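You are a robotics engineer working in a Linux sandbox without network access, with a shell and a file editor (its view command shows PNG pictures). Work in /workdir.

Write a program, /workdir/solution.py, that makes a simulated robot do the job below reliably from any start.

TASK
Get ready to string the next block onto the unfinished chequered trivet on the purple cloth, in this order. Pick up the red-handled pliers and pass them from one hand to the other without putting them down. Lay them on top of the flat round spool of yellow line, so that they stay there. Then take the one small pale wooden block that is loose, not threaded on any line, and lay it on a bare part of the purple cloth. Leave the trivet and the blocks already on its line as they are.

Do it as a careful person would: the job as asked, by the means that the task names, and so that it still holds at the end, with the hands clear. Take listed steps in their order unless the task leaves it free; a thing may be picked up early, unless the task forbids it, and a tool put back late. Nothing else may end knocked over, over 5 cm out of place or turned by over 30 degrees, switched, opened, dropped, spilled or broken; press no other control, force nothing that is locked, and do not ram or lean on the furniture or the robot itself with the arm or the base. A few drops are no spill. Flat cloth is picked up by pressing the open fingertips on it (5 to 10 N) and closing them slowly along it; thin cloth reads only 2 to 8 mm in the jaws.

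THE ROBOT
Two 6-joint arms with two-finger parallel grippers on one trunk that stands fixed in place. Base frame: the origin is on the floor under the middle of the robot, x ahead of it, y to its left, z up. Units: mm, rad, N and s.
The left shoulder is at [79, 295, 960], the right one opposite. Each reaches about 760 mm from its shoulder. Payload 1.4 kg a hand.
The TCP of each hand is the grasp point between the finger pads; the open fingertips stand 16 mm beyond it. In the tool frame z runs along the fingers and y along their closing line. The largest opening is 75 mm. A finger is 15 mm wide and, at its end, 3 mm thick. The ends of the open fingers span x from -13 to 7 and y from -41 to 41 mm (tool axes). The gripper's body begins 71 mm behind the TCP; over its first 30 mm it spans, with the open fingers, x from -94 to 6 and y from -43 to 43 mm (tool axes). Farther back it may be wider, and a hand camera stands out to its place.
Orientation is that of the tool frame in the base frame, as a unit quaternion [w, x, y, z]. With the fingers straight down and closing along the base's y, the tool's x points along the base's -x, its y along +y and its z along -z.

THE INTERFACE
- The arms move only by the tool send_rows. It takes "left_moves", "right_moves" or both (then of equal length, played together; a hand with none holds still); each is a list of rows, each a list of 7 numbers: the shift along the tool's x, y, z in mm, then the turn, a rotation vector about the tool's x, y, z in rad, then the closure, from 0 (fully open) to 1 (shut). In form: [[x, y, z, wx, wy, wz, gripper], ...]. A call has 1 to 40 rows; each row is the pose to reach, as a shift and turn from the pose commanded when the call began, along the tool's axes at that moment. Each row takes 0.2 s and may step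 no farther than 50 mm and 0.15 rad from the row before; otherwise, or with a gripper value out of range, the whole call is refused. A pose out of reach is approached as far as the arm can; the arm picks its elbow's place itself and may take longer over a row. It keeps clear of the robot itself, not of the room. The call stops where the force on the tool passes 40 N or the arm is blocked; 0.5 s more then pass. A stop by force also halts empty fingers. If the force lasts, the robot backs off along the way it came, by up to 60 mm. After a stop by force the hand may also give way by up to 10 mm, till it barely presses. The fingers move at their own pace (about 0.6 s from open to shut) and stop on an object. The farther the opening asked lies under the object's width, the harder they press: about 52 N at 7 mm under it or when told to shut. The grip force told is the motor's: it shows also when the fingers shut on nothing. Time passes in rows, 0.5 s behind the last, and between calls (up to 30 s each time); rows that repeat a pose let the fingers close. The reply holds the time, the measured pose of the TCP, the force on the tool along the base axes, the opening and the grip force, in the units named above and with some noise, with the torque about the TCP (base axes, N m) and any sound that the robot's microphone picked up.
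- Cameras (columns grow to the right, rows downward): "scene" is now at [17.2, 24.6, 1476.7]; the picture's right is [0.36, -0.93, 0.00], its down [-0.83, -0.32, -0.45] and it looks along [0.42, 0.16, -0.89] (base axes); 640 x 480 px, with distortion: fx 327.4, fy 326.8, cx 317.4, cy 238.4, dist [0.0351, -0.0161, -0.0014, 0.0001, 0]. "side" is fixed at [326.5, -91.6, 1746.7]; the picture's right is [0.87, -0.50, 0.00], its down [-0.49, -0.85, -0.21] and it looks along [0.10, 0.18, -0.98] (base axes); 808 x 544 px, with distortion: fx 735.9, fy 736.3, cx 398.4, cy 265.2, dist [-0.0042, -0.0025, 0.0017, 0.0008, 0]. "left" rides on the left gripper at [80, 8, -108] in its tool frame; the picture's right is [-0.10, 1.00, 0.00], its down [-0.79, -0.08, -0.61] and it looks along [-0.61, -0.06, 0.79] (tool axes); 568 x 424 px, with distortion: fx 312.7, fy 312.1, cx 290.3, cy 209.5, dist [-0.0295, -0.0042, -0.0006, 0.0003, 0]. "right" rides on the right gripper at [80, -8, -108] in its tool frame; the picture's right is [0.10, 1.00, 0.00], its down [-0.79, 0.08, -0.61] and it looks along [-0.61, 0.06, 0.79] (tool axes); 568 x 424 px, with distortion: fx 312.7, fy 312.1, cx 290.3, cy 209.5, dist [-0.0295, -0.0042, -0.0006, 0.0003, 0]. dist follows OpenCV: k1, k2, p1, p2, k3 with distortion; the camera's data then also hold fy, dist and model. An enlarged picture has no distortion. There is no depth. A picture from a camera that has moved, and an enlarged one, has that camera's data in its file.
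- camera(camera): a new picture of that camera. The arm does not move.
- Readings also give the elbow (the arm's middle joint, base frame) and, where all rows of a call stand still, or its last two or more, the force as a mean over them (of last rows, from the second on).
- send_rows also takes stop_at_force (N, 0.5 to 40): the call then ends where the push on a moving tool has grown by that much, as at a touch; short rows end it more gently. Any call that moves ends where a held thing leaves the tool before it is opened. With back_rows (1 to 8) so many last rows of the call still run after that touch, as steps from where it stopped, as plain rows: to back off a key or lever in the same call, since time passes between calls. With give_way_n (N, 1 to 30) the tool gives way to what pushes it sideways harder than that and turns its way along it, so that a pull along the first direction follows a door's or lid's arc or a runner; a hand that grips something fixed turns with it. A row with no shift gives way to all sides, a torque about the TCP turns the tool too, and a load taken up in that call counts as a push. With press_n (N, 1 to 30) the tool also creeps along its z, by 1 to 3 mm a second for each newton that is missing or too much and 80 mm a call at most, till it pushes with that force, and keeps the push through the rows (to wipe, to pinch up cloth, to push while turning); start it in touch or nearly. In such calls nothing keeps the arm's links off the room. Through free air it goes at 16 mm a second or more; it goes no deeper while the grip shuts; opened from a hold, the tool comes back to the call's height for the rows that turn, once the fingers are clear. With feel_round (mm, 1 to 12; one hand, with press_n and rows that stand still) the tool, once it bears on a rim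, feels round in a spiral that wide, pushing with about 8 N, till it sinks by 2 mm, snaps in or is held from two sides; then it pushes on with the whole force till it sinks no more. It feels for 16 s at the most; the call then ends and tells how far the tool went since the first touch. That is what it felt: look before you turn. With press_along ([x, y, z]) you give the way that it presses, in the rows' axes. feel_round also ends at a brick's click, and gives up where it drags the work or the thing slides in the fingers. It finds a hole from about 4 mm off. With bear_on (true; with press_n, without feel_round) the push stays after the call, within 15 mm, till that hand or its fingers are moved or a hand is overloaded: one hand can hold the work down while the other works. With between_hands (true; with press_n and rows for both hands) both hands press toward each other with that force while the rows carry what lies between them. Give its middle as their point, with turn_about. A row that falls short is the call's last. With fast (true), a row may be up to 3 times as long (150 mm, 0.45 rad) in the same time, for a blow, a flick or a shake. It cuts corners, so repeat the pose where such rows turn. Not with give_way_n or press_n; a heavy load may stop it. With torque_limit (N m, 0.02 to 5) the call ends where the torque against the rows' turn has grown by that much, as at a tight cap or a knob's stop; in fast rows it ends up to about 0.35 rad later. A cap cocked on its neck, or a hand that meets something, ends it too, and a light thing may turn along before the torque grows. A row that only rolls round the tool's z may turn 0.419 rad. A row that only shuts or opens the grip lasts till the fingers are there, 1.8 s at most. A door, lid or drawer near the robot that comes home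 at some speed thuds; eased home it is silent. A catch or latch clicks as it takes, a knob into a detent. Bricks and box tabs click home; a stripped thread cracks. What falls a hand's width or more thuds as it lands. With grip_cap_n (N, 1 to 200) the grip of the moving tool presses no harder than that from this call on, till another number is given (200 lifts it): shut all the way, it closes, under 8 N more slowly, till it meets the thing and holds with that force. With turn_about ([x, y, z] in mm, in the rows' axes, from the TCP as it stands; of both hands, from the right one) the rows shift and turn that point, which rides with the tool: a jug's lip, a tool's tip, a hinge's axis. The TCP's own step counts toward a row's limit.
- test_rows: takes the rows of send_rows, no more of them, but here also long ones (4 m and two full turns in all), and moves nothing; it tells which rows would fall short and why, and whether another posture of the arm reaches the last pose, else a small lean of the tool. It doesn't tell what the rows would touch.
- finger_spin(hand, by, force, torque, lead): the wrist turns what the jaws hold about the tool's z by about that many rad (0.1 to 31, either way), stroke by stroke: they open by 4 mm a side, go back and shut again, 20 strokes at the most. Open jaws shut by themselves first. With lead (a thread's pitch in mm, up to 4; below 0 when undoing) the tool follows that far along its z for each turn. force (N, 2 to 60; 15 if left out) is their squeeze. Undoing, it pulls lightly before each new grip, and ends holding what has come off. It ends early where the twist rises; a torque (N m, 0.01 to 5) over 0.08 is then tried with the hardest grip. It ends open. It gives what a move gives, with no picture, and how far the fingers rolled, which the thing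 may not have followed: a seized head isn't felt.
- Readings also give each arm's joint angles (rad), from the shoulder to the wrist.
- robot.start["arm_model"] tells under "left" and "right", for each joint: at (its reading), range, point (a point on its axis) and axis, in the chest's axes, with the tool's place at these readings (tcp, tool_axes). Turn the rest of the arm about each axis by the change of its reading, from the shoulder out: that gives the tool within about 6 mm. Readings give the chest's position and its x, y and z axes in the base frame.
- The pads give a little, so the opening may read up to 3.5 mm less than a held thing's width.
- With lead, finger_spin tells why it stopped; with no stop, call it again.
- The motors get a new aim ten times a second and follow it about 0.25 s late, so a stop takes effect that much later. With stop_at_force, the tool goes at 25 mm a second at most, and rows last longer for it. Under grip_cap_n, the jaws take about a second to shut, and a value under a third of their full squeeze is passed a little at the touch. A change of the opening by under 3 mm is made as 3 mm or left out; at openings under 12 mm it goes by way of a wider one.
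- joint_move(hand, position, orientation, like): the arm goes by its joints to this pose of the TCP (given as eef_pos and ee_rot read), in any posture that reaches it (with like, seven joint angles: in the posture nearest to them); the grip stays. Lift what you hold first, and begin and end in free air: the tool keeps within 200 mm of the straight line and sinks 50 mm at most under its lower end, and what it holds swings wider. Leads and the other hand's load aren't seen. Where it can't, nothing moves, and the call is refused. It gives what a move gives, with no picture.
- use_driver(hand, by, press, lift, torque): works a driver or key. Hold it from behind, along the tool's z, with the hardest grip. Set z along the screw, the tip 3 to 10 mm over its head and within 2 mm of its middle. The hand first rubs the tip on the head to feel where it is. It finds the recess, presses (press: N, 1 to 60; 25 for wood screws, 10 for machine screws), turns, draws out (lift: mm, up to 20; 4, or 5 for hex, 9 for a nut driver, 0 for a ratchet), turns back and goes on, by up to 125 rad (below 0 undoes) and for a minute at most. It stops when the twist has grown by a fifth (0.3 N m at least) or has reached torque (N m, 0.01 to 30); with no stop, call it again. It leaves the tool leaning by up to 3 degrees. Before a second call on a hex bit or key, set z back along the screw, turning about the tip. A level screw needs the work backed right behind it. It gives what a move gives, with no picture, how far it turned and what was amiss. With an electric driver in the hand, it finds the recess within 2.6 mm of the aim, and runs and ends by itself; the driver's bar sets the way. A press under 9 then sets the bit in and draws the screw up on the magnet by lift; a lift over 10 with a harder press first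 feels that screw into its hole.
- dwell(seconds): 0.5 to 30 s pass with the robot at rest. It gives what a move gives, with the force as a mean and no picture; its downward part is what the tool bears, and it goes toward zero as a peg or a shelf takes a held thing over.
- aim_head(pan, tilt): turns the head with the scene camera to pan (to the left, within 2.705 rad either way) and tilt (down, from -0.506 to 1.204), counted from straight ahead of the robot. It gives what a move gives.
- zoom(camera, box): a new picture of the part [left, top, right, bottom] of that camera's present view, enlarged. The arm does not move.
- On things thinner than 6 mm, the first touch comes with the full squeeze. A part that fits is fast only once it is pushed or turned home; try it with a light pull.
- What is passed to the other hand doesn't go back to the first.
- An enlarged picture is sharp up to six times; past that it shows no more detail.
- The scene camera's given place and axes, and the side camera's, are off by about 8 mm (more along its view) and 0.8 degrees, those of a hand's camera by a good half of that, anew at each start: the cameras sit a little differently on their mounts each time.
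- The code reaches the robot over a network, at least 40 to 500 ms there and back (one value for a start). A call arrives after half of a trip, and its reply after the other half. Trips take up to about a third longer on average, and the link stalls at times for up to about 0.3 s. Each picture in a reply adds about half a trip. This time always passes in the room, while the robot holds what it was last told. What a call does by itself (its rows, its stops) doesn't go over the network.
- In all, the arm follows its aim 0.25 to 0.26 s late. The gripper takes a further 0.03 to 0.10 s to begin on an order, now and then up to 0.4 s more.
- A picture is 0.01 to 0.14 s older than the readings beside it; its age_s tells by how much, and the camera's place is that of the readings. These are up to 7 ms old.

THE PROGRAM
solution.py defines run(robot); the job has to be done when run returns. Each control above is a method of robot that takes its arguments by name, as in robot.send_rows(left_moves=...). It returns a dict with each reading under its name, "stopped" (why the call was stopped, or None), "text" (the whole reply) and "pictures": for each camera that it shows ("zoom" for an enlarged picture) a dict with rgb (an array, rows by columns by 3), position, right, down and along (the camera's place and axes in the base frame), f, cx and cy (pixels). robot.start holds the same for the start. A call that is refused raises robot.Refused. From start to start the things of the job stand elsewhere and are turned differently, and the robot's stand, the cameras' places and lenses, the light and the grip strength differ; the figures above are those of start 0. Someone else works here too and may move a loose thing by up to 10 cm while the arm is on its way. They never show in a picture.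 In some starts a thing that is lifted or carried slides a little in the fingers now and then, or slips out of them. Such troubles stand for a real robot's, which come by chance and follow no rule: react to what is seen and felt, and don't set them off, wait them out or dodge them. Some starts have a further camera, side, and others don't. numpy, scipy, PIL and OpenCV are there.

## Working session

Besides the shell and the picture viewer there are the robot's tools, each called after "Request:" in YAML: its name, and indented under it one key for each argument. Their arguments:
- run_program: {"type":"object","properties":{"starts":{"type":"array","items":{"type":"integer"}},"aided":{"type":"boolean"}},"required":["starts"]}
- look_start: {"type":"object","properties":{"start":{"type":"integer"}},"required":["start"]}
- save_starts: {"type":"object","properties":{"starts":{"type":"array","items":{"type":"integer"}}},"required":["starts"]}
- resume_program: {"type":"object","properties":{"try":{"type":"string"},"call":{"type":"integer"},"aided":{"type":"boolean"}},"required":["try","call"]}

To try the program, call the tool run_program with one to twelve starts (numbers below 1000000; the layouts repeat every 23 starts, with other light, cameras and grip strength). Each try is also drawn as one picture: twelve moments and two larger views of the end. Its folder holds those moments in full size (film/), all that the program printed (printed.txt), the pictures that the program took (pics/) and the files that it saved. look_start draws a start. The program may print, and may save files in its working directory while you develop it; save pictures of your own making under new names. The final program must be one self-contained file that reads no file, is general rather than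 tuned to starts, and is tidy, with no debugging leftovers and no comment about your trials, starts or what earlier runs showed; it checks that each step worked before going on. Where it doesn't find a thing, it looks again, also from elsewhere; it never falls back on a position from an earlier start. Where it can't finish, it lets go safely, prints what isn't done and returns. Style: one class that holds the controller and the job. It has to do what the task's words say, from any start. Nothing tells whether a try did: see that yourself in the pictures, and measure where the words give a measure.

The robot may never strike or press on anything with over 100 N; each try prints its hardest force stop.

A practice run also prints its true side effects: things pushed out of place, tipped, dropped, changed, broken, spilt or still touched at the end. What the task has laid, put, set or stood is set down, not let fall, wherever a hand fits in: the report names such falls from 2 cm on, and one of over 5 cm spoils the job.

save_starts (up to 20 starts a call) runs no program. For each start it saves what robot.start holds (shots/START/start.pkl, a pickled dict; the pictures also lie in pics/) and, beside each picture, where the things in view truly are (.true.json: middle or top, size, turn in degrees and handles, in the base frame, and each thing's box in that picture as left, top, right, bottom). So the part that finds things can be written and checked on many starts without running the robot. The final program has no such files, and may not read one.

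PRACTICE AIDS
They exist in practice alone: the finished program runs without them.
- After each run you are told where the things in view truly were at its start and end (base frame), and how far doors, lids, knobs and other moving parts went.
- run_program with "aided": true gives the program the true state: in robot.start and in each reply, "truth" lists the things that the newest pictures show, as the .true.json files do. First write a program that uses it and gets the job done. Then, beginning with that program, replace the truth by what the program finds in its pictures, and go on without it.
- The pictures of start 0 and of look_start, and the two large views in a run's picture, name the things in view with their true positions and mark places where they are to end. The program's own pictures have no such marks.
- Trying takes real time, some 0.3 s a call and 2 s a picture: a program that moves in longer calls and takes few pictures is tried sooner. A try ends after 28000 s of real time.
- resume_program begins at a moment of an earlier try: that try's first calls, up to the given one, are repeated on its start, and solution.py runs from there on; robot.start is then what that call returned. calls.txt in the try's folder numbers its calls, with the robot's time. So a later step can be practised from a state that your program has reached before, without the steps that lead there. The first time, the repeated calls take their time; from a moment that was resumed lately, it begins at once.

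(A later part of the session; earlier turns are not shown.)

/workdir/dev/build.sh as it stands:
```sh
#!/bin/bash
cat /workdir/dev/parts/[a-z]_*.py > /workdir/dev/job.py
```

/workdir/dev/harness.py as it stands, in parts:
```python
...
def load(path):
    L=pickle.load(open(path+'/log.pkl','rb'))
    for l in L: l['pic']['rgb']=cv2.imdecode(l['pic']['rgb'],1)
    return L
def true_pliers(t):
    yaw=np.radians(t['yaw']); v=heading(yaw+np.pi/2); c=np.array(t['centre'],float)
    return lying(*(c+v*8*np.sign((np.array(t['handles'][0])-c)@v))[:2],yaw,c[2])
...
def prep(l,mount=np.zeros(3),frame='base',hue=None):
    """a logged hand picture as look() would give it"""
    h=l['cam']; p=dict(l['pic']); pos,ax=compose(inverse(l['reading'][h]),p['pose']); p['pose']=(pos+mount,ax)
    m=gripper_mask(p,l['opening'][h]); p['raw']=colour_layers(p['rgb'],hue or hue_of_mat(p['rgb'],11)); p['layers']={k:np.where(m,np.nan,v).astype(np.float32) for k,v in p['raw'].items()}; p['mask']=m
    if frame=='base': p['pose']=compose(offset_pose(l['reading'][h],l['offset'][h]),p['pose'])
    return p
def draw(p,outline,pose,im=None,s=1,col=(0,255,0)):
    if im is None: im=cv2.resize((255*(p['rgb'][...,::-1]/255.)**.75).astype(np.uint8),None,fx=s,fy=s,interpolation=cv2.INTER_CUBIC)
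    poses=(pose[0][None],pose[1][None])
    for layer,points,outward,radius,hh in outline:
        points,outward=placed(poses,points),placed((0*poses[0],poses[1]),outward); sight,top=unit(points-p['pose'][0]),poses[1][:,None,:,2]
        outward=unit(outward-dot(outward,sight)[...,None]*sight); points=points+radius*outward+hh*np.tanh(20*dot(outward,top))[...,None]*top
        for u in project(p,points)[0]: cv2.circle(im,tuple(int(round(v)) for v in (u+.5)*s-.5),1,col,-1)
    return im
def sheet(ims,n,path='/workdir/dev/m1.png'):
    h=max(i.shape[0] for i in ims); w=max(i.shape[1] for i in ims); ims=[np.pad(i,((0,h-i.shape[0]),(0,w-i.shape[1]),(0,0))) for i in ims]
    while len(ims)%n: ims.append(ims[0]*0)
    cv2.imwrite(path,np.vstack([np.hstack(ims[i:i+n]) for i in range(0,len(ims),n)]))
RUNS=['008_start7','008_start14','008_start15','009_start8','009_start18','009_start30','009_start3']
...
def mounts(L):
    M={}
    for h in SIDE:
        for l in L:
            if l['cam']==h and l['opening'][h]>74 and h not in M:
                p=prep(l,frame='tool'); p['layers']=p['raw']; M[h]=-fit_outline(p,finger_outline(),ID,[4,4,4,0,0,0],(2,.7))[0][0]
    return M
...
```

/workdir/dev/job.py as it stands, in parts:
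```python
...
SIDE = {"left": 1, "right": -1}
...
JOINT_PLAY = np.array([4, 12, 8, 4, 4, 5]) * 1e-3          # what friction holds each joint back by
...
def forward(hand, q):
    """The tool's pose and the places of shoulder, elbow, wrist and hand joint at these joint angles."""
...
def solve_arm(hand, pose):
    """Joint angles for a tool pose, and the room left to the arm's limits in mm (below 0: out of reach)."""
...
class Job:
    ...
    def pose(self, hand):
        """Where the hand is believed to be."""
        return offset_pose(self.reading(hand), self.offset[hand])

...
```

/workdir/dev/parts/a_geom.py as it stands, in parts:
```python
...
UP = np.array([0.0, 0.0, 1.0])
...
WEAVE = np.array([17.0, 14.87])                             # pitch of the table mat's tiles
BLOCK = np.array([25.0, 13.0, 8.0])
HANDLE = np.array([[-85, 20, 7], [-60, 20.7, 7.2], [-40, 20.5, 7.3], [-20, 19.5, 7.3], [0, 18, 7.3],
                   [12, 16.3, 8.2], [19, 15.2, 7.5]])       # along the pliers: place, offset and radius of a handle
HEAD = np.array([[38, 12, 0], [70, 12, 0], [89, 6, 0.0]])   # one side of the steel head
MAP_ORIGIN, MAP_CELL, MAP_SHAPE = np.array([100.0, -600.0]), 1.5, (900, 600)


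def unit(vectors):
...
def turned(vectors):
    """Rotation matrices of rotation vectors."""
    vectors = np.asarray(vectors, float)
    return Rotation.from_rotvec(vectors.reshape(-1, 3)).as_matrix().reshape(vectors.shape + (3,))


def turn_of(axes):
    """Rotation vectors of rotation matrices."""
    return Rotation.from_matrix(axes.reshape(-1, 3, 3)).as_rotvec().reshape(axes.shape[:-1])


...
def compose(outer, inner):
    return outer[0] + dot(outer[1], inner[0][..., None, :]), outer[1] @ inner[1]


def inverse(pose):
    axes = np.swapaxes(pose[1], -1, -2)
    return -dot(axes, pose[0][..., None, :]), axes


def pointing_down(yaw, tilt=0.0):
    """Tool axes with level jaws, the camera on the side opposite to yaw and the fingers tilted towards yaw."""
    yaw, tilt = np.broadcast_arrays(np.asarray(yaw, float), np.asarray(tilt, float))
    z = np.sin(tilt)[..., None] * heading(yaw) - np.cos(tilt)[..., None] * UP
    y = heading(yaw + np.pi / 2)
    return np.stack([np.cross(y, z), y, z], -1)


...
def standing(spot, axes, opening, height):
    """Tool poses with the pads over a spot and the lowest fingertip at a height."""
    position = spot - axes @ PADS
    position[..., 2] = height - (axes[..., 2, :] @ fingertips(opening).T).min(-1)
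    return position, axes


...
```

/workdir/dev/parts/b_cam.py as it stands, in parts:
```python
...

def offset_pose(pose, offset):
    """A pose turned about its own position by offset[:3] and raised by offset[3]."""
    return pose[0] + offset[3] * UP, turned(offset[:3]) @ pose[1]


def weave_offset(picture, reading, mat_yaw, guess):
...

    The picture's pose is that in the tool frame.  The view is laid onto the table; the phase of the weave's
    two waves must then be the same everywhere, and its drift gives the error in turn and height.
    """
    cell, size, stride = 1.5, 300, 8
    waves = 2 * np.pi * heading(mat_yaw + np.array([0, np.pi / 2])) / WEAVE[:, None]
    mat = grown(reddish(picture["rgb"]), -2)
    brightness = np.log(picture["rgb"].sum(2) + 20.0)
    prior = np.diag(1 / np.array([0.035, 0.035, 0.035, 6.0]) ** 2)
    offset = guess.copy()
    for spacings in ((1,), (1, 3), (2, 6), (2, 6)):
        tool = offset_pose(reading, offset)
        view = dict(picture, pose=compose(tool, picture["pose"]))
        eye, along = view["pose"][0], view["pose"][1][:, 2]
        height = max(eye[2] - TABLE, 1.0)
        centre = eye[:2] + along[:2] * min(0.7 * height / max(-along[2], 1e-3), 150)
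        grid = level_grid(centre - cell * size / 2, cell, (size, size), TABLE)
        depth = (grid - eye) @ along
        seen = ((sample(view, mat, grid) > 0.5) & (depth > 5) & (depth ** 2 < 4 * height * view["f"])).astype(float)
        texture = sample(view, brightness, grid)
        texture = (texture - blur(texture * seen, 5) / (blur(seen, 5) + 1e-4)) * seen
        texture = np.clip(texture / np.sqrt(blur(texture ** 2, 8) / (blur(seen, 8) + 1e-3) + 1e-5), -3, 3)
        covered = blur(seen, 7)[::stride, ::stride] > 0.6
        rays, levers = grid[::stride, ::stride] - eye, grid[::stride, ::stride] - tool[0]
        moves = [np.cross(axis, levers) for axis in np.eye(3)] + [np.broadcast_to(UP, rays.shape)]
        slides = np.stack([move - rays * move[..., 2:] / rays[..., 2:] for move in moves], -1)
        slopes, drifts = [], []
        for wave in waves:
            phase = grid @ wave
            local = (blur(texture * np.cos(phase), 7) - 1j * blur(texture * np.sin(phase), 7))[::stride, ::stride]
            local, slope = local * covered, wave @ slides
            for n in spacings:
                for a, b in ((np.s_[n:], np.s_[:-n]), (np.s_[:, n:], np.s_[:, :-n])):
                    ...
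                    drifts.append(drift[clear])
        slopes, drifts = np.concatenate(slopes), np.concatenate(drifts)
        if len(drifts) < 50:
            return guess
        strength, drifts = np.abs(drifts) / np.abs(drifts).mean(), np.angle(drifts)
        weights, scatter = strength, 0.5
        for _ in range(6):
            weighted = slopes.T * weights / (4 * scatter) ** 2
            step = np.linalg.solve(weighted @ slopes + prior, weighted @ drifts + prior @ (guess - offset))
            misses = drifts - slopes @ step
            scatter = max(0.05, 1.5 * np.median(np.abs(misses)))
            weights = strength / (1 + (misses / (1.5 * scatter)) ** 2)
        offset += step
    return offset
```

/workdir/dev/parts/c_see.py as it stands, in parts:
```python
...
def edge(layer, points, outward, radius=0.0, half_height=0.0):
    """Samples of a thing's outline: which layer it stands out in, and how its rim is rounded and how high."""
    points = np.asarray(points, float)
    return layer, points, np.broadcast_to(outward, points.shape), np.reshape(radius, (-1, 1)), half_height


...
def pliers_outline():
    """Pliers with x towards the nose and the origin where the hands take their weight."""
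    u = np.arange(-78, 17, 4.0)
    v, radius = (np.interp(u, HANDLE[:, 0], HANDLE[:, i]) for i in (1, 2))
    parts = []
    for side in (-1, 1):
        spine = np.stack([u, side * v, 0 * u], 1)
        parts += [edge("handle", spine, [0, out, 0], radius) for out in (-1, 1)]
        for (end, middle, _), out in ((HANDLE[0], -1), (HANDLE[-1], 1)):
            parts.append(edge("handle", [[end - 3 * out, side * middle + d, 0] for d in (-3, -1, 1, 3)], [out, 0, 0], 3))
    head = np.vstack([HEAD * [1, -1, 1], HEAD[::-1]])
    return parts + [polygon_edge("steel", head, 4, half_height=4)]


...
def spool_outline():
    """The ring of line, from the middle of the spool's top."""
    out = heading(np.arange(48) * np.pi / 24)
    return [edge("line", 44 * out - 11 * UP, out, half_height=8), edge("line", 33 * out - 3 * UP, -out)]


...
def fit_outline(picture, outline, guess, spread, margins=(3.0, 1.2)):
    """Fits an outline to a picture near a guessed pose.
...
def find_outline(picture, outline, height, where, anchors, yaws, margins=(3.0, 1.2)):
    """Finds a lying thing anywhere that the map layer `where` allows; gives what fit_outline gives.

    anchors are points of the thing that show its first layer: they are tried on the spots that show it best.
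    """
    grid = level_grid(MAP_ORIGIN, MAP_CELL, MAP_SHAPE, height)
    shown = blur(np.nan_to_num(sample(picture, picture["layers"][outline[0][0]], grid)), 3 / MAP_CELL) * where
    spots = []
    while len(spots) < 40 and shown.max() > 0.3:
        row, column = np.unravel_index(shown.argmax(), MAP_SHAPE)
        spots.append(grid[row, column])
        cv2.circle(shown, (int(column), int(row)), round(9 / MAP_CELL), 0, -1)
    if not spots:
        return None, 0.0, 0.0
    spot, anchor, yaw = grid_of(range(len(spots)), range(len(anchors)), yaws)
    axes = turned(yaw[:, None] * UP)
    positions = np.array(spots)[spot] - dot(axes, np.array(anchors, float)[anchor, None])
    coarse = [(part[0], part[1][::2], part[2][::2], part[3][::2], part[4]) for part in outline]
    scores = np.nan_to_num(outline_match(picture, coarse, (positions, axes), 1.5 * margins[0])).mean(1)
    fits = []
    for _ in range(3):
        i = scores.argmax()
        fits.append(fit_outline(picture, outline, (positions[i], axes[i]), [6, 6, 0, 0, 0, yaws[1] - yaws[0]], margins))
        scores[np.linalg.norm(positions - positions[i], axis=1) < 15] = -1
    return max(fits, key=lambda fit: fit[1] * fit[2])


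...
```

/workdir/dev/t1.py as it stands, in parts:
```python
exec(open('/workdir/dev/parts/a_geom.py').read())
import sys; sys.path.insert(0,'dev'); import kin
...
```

View /workdir/dev/m1.png

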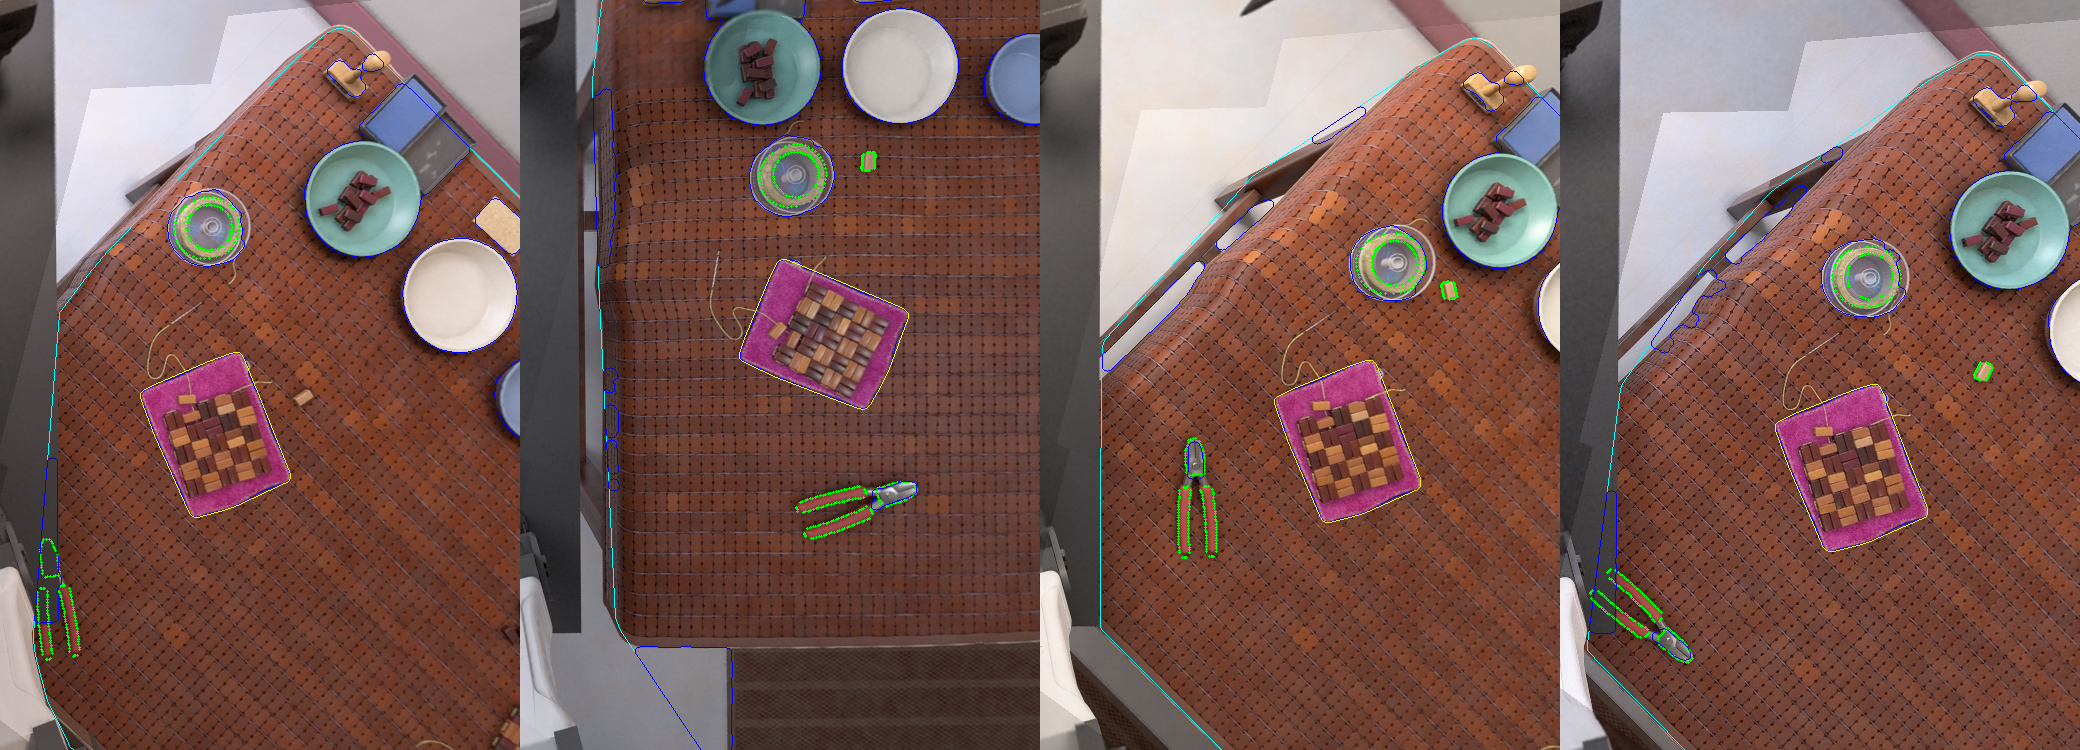

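View /workdir/start0/pics/000_side.png

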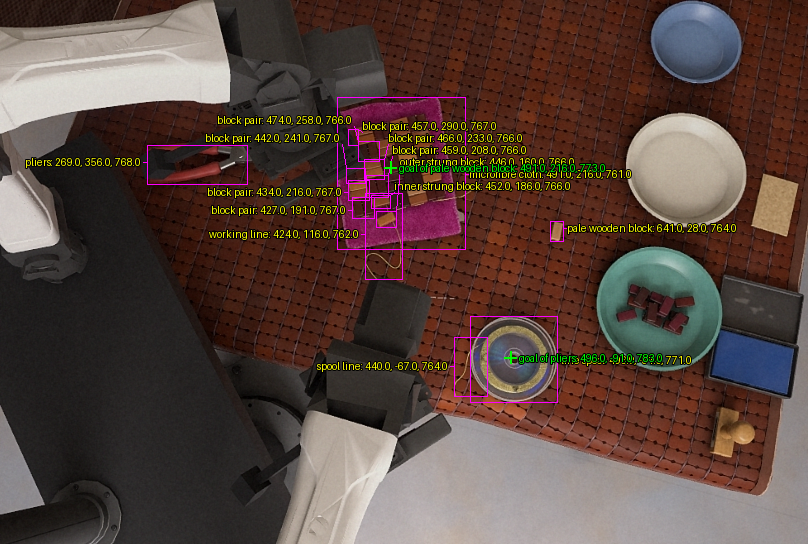

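```bash
cd /workdir; cat > dev/t10.py <<'E'
import sys; sys.path.insert(0,'dev')
from harness import *
rows=[]
for r in RUNS:
    try: M=pickle.load(open('runs/'+r+'/moves.pkl','rb'))
    except: continue
    for m in M:
        if not m['learn']: continue
        h=m['hand']; qc=solve_arm(h,m['cmd'])[0]; qr=solve_arm(h,m['read'])[0]; p=m['path']
        d=p[-1]-p[max(len(p)-8,0)]; _,(sh,el,wr,kn)=forward(h,qr)
        rows.append((r,h,qc-qr,d,np.linalg.norm((kn-sh)[:2]),np.linalg.norm((kn-el)[:2]),p[-1]-p[0]))
E=np.array([x[2] for x in rows]); D=np.array([x[3] for x in rows]); reach=np.array([x[4] for x in rows])
for j in range(6):
    ok=np.abs(D[:,j])>.015; s=np.sign(D[ok,j]); A=np.stack([s,s*reach[ok]/500,s*0+1,reach[ok]/500],1); c=np.linalg.lstsq(A,E[ok,j],rcond=None)[0]
    print(j,ok.sum(),c*1e3,'rms',1e3*np.std(A@c-E[ok,j]),'now',1e3*np.std(E[ok,j]-s*JOINT_PLAY[j]))
for r in RUNS[3:]:
  for h in SIDE:
    X=[x for x in rows if x[0]==r and x[1]==h and abs(x[3][1])>.015]
    print(r,h,' '.join('%d:%+.0f(%+d)'%(x[4],x[2][1]*1e3,np.sign(x[3][1])) for x in X))
E
python dev/t10.py; python - <<'E'
import pickle
L=pickle.load(open('/workdir/runs/007_start0/log.pkl','rb'))
print(len(L),type(L[9]),L[9].keys() if hasattr(L[9],'keys') else [type(x) for x in L[9]])
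for i,l in enumerate(L): print(i,{k:(v if isinstance(v,(str,float,int)) else type(v).__name__) for k,v in l.items()} if i in(9,10) else (l.get('cam'),l.get('tag')))
E
```

```text
0 36 [ 4.32 -1.15 -0.39  0.8 ] rms 2.720366571633251 now 2.754470619568983
1 86 [ 0.56 14.89  2.75 -6.15] rms 4.203396209080915 now 5.57402675109701
2 83 [11.52 -7.92 -2.22  2.05] rms 6.992400246510617 now 7.938774646951247
3 77 [ 5.31 -0.35  1.2  -1.58] rms 5.298852760764945 now 5.404683458460061
4 31 [ 7.47 -4.35  1.04 -1.31] rms 3.113221282450762 now 3.3806295075178467
5 38 [ 3.43  3.46  2.09 -2.83] rms 2.7631255722302654 now 3.1348079446651935
009_start8 left 246:-5(-1) 328:+9(+1) 253:-8(-1) 252:+10(+1) 255:-11(-1) 487:+13(+1) 493:+14(+1) 487:-21(-1) 237:-9(-1) 536:+14(+1)
009_start8 right 244:-12(-1) 552:+15(+1) 563:+12(+1) 546:-25(-1) 510:-20(-1) 517:+17(+1) 507:-20(-1) 228:-13(-1)
009_start18 left 246:-6(-1) 327:+9(+1) 344:+11(+1) 348:-13(-1) 469:+7(+1) 468:+10(+1) 464:-18(-1) 526:+7(+1) 540:+19(+1) 525:-20(-1) 254:-7(-1) 522:+11(+1) 537:+11(+1) 547:+8(+1) 457:-12(-1) 522:+6(+1) 533:+9(+1) 541:+16(+1) 479:-22(-1)
009_start18 right 243:-5(-1) 497:+6(+1) 500:+19(+1) 495:-12(-1) 242:-12(-1)
009_start30 left 247:-11(-1) 327:+10(+1) 263:-10(-1) 249:+3(+1) 253:-10(-1) 493:+9(+1) 496:+20(+1) 492:-11(-1) 246:-8(-1) 533:+14(+1) 549:+16(+1) 561:+8(+1) 442:-19(-1) 530:+21(+1) 549:+14(+1) 560:+15(+1) 441:-20(-1)
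009_start30 right 244:-10(-1) 482:+7(+1) 491:+9(+1) 483:-17(-1) 245:-9(-1)
009_start3 left 326:+10(+1) 244:+9(-1) 245:+8(+1) 246:-6(-1) 489:+5(+1) 482:-16(-1) 528:+18(+1) 545:+6(+1) 526:-22(-1) 254:-9(-1) 521:+17(+1) 533:+22(+1) 544:+12(+1) 481:-20(-1) 522:+13(+1) 533:+8(+1) 542:+8(+1) 484:-15(-1)
009_start3 right 245:-14(-1) 497:+16(+1) 488:-20(-1) 233:-4(-1)
24 <class 'dict'> dict_keys(['cam', 'tag', 'pic', 'st', 'truth'])
0 ('side', '')
1 ('left', 'hover')
2 ('left', 'low')
3 ('left', 'low')
4 ('left', 'hover')
5 ('left', 'low')
6 ('left', 'low')
7 ('left', 'gripped')
8 ('left', 'lifted')
9 {'cam': 'left', 'tag': 'offer', 'pic': 'dict', 'st': 'dict', 'truth': 'list'}
10 {'cam': 'right', 'tag': 'face', 'pic': 'dict', 'st': 'dict', 'truth': 'list'}
11 ('right', 'near')
12 ('right', 'in')
13 ('left', 'in')
14 ('side', '')
15 ('side', 'z')
16 ('right', 'both')
17 ('right', 'taken')
18 ('right', 'taken2')
19 ('right', 'over')
20 ('right', 'down')
21 ('right', 'open')
22 ('right', 'up')
23 ('side', 'end')
```

```bash
cd /workdir; python - <<'E'
import re
def sub(path,a,b):
    s=open(path).read(); assert s.count(a)==1,(path,a,s.count(a)); open(path,'w').write(s.replace(a,b))
A='dev/parts/a_geom.py'; B='dev/parts/b_cam.py'; C='dev/parts/c_see.py'
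s=open(A).read()
i=s.index('BLOCK = np.array'); j=s.index('MAP_ORIGIN, MAP_CELL')
s=s[:i]+'''BLOCK = np.array([25.0, 13.0, 8.0])
SPOOL_RADIUS, SPOOL_HEIGHT = 55.5, 22.0
HANDLE = np.array([[-85, 20.2, 6], [-60, 20.4, 7.4], [-30, 20.2, 7.5], [-10, 17.9, 7.9], [0, 16.4, 8.6],
                   [10, 14.8, 9.6], [18.5, 14, 9]])         # along the pliers: place, offset and radius of a handle
HEAD = np.array([[42, 12.5, 0], [74, 12.5, 0], [92, 6, 0]])   # one side of the steel head
PLIERS_HALF_HEIGHT = 8.0
'''+s[j:]
open(A,'w').write(s)
sub(B,'''def offset_pose(pose, offset):
    """A pose turned about its own position by offset[:3] and raised by offset[3]."""
    return pose[0] + offset[3] * UP, turned(offset[:3]) @ pose[1]
''','''def offset_pose(pose, offset):
    """A pose shifted by offset[:3] and turned about its own position by offset[3:]."""
    return pose[0] + offset[:3], turned(offset[3:]) @ pose[1]
''')
sub(B,'np.array([0.035, 0.035, 0.035, 6.0])','np.array([6.0, 0.035, 0.035, 0.035])')
sub(B,'moves = [np.cross(axis, levers) for axis in np.eye(3)] + [np.broadcast_to(UP, rays.shape)]','moves = [np.broadcast_to(UP, rays.shape)] + [np.cross(axis, levers) for axis in np.eye(3)]')
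sub(B,'prior @ (guess - offset))','prior @ (guess - offset)[2:])')
sub(B,'        offset += step','        offset[2:] += step')
sub(C,'''edge("line", 44 * out - 11 * UP, out, half_height=8), edge("line", 33 * out - 3 * UP, -out)''','''edge("line", 43 * out - 9 * UP, out, half_height=5.5), edge("line", 33.5 * out - 3 * UP, -out)''')
sub(C,'u = np.arange(-78, 17, 4.0)','u = np.arange(-78, 13, 4.0)')
H='dev/harness.py'
sub(H,'''    for l in L: l['pic']['rgb']=cv2.imdecode(l['pic']['rgb'],1)
''','''    for l in L:
        l['pic']['rgb']=cv2.imdecode(l['pic']['rgb'],1)
        l['offset']={h:np.r_[0,0,o[3],o[:3]] if len(o)==4 else o for h,o in l['offset'].items()}
''')
E
dev/build.sh; cat > dev/t11.py <<'E'
import sys; sys.path.insert(0,'dev')
from harness import *
L=pickle.load(open('/workdir/runs/007_start0/log.pkl','rb'))
def conv(l):
    st=l['st']; p=dict(l['pic'])
    if p['rgb'].ndim<3: p['rgb']=cv2.imdecode(p['rgb'],1)
    p['pose']=np.array(p['position'],float),turned(turn_of(np.stack([p['right'],p['down'],p['along']],1)))
    def rd(h):
        w,x,y,z=st[h+'_ee_rot']; return np.array(st[h+'_eef_pos'],float),Rotation.from_quat([x,y,z,w]).as_matrix()
    return dict(cam=l['cam'],pic=p,reading={h:rd(h) for h in SIDE},opening={h:st[h+'_opening'] for h in SIDE},offset={h:np.zeros(6) for h in SIDE},tag=l['tag'])
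L=[conv(l) for l in L]
M=mounts([L[1],L[10]]); print(M)
def show(h): return h[0].round(1),np.degrees(turn_of(h[1])).round(1)
ims=[]; O=pliers_outline()
def fit(i,guess,spread,margins=(3,1.2)):
    l=L[i]; p=prep(l,M[l['cam']],'tool',hue=11); f=fit_outline(p,O,guess,spread,margins); print(i,l['tag'],l['opening'][l['cam']],show(guess),'->',show(f[0]),'%.2f %.2f'%f[1:]); ims.append(draw(p,O,f[0])); return f[0]
best=None
for flip in (0,np.pi):
    g=inverse(standing(np.array([50.,0,0]),pointing_down(flip,0.),24,-8)); h=fit(8,g,[8,3,6,.05,.2,.05])
    if flip==0: h0=h
h=h0 if len(sys.argv)>1 else h
h=fit(9,h,[8,3,6,.05,.2,.05])
for i in (10,11,12,16):
    g=compose(inverse(L[i]['reading']['right']),compose(L[9]['reading']['left'],h)); r=fit(i,g,[15,15,15,.12,.12,.12],(6,3,1.2)); print('    base',show(compose(L[i]['reading']['right'],r)))
for i in (17,18,19): r=fit(i,r,[8,3,6,.05,.2,.05])
sheet(ims[1:],3)
E
python dev/t11.py
```

```text
{'left': array([ 2.58,  4.24, -4.64]), 'right': array([-4.28, -1.19, -0.83])}
8 lifted 24.3 (array([49., -0.,  8.]), array([  0., 180.,   0.])) -> (array([49.1,  4.7, 13.9]), array([   6.6, -166.2,    1.2])) 0.72 0.44
8 lifted 24.3 (array([-51.,   0.,   8.]), array([180.,  -0.,  -0.])) -> (array([-38.7,   0.5,   5.2]), array([-179.3,   -4.2,   13.6])) 0.22 0.27
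9 offer 24.0 (array([-38.7,   0.5,   5.2]), array([-179.3,   -4.2,   13.6])) -> (array([-44.8,  -0.7,   8.3]), array([-179.3,   -2.8,   -0.9])) 0.17 0.28
10 face 75.0 (array([-90.3,  -0.2,  88.9]), array([ 0.6, -0.1,  1. ])) -> (array([-37.9,  22.2,  93.8]), array([  1.7,  -2. , -10.7])) 0.12 1.00
    base (array([397.8,  17.6, 967.5]), array([-71.1,  60.9,  61.3]))
11 near 75.0 (array([-87.6,  -0.5,  44.3]), array([0.6, 0.1, 1.5])) -> (array([-8. ,  9.6, 55. ]), array([ 0.6,  9.8, -0.8])) 0.23 0.92
    base (array([410.6,  23.8, 940.3]), array([-76.1,  75.8,  63.5]))
12 in 75.0 (array([-88.8,  -0.8,   8.9]), array([0.6, 0.2, 1.4])) -> (array([-90.2,   6.3,  11.2]), array([-2.7,  3.3, -0.3])) 0.26 0.27
    base (array([ 413.4,   14.9, 1021.1]), array([-73.6,  69.8,  69.6]))
16 both 47.6 (array([-91.8,  -2.7,   7.6]), array([ 1.6, -0.3,  0.9])) -> (array([-63.2,  -7.4,  10.5]), array([ 3.1, -0.7,  1.9])) 0.20 0.41
    base (array([424.9,  15.6, 991.1]), array([-66.2,  71.4,  69.7]))
17 taken 47.6 (array([-63.2,  -7.4,  10.5]), array([ 3.1, -0.7,  1.9])) -> (array([-62.7,  -7.3,  10.7]), array([2.3, 0.6, 1.7])) 0.13 0.41
18 taken2 47.6 (array([-62.7,  -7.3,  10.7]), array([2.3, 0.6, 1.7])) -> (array([-39.8,  -5.4,  15. ]), array([ 3.4, -3.7,  4.9])) 0.18 0.55
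19 over 47.6 (array([-39.8,  -5.4,  15. ]), array([ 3.4, -3.7,  4.9])) -> (array([-40.7,  -3.4,  13.7]), array([ 3.7, -5.3,  4.2])) 0.02 0.53
```

View /workdir/dev/m1.png

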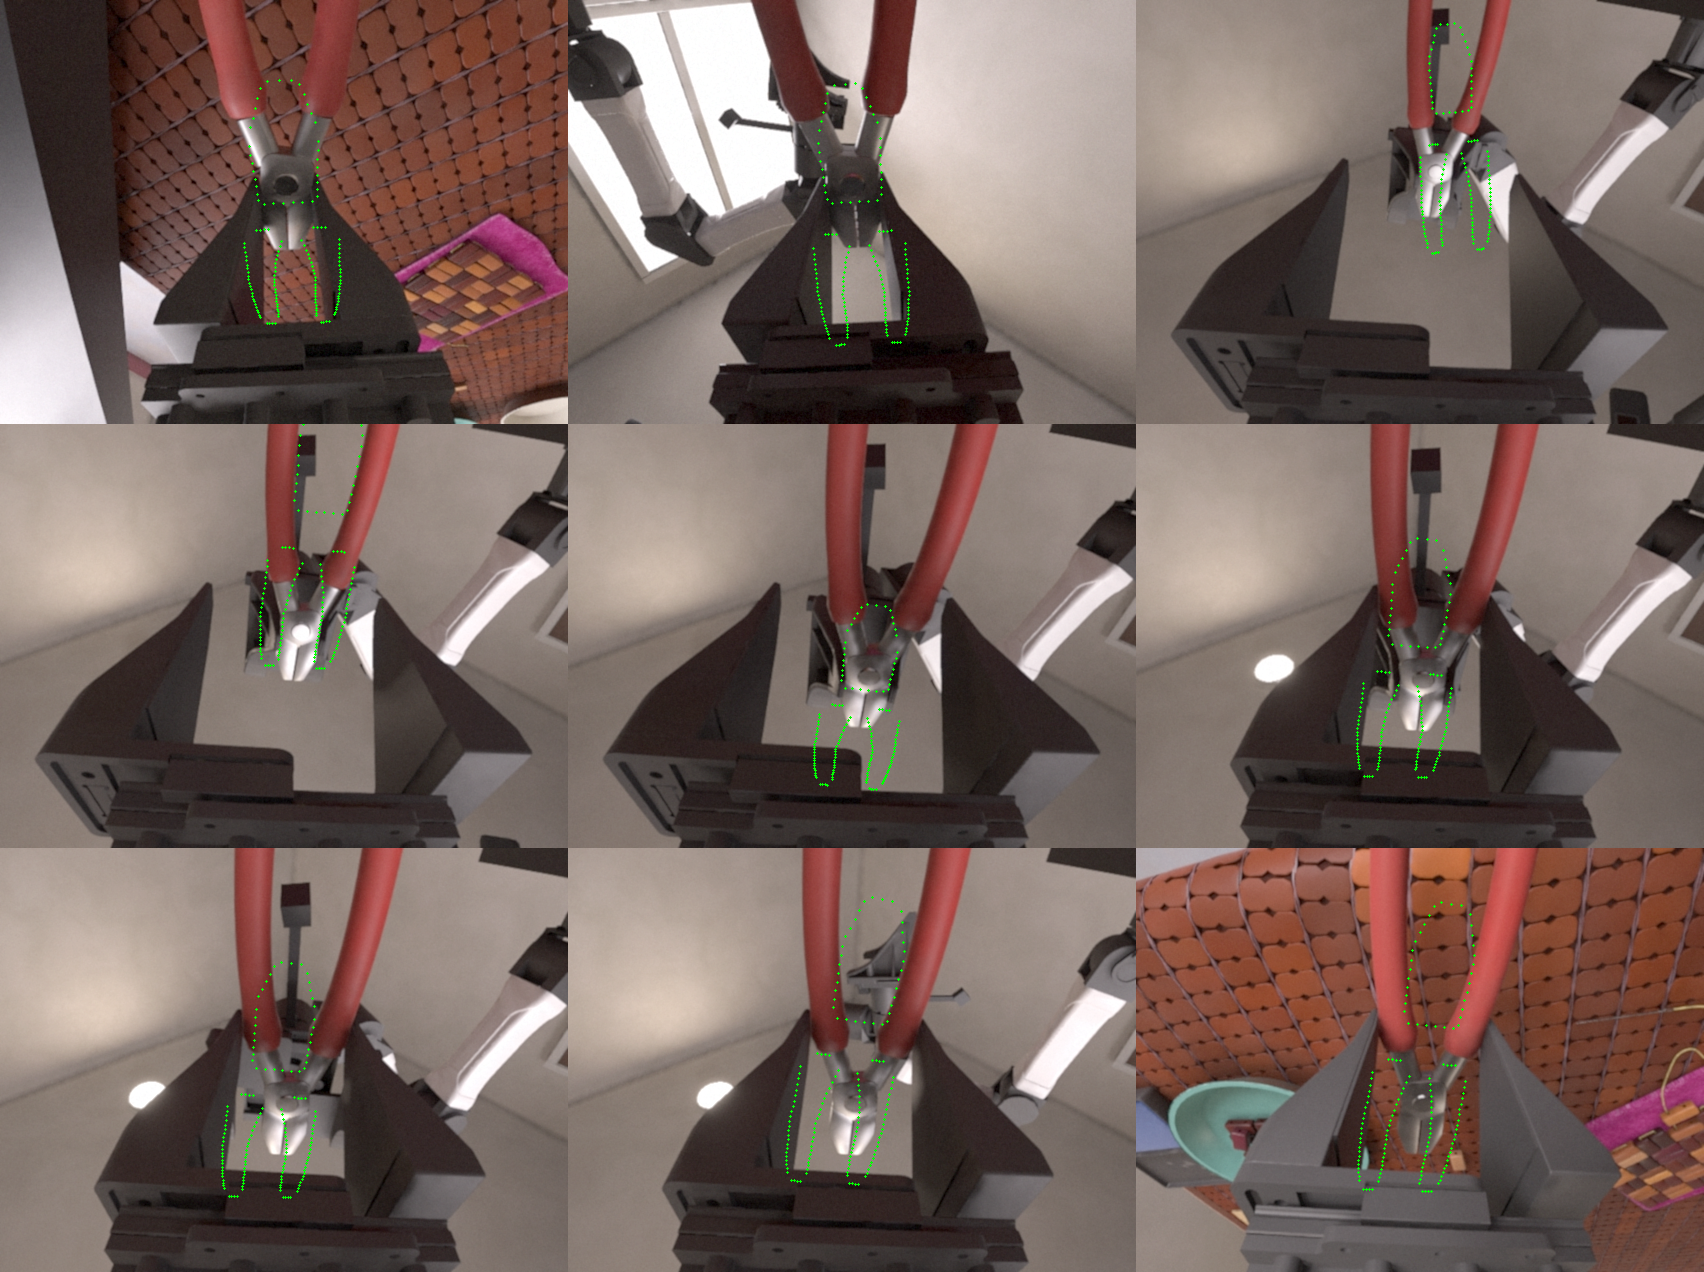

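```bash
cd /workdir; sed -i 's/for flip in (0,np.pi):/for flip in (0,):/; s/sheet(ims\[1:\],3)/sheet(ims,3)/' dev/t11.py; python dev/t11.py
```

```text
{'left': array([ 2.58,  4.24, -4.64]), 'right': array([-4.28, -1.19, -0.83])}
8 lifted 24.3 (array([49., -0.,  8.]), array([  0., 180.,   0.])) -> (array([49.1,  4.7, 13.9]), array([   6.6, -166.2,    1.2])) 0.72 0.44
9 offer 24.0 (array([49.1,  4.7, 13.9]), array([   6.6, -166.2,    1.2])) -> (array([42.1,  1.2, 24.8]), array([   4.3, -141.7,    2.9])) 0.48 0.67
10 face 75.0 (array([-3.2,  2. , 73.4]), array([-59.8,   2.2, 169.1])) -> (array([ 5.4,  9.4, 95.7]), array([  62.1,  -11.5, -162.3])) 0.47 0.92
    base (array([410.4,  19.6, 924.2]), array([-35.8, -37.3, -74.5]))
11 near 75.0 (array([-0.6,  2.4, 28.5]), array([-59.6,   2. , 169.6])) -> (array([ 9.1,  7.5, 46.3]), array([  50.9,   -6.2, -162.7])) 0.47 0.83
    base (array([412.7,  15.1, 923. ]), array([-44.6, -38.8, -72.7]))
12 in 75.0 (array([-1.8,  2. , -7. ]), array([-59.5,   1.9, 169.6])) -> (array([10.9,  7. ,  8.9]), array([  41.3,   -8.7, -166.8])) 0.54 0.66
    base (array([412.8,  13.2, 920.1]), array([-48. , -45.6, -70.5]))
16 both 47.6 (array([-4.7, -0.3, -7.6]), array([-59.9,   0.6, 168.6])) -> (array([ 5.5, -0.5,  7.9]), array([  42. ,   -7.8, -169.2])) 0.53 0.62
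    base (array([417.6,  12.8, 922.5]), array([-47.3, -47.2, -71.5]))
17 taken 47.6 (array([ 5.5, -0.5,  7.9]), array([  42. ,   -7.8, -169.2])) -> (array([-6.6,  0.8, 19.6]), array([ 14. ,   8.8, 178.8])) 0.65 0.80
18 taken2 47.6 (array([-6.6,  0.8, 19.6]), array([ 14. ,   8.8, 178.8])) -> (array([-8.8,  1.6, 26.7]), array([ 24.4,   6. , 177.2])) 0.68 0.85
19 over 47.6 (array([-8.8,  1.6, 26.7]), array([ 24.4,   6. , 177.2])) -> (array([-5.9,  0.3, 24.1]), array([ 18.5,   4.8, 178.8])) 0.76 0.85
```

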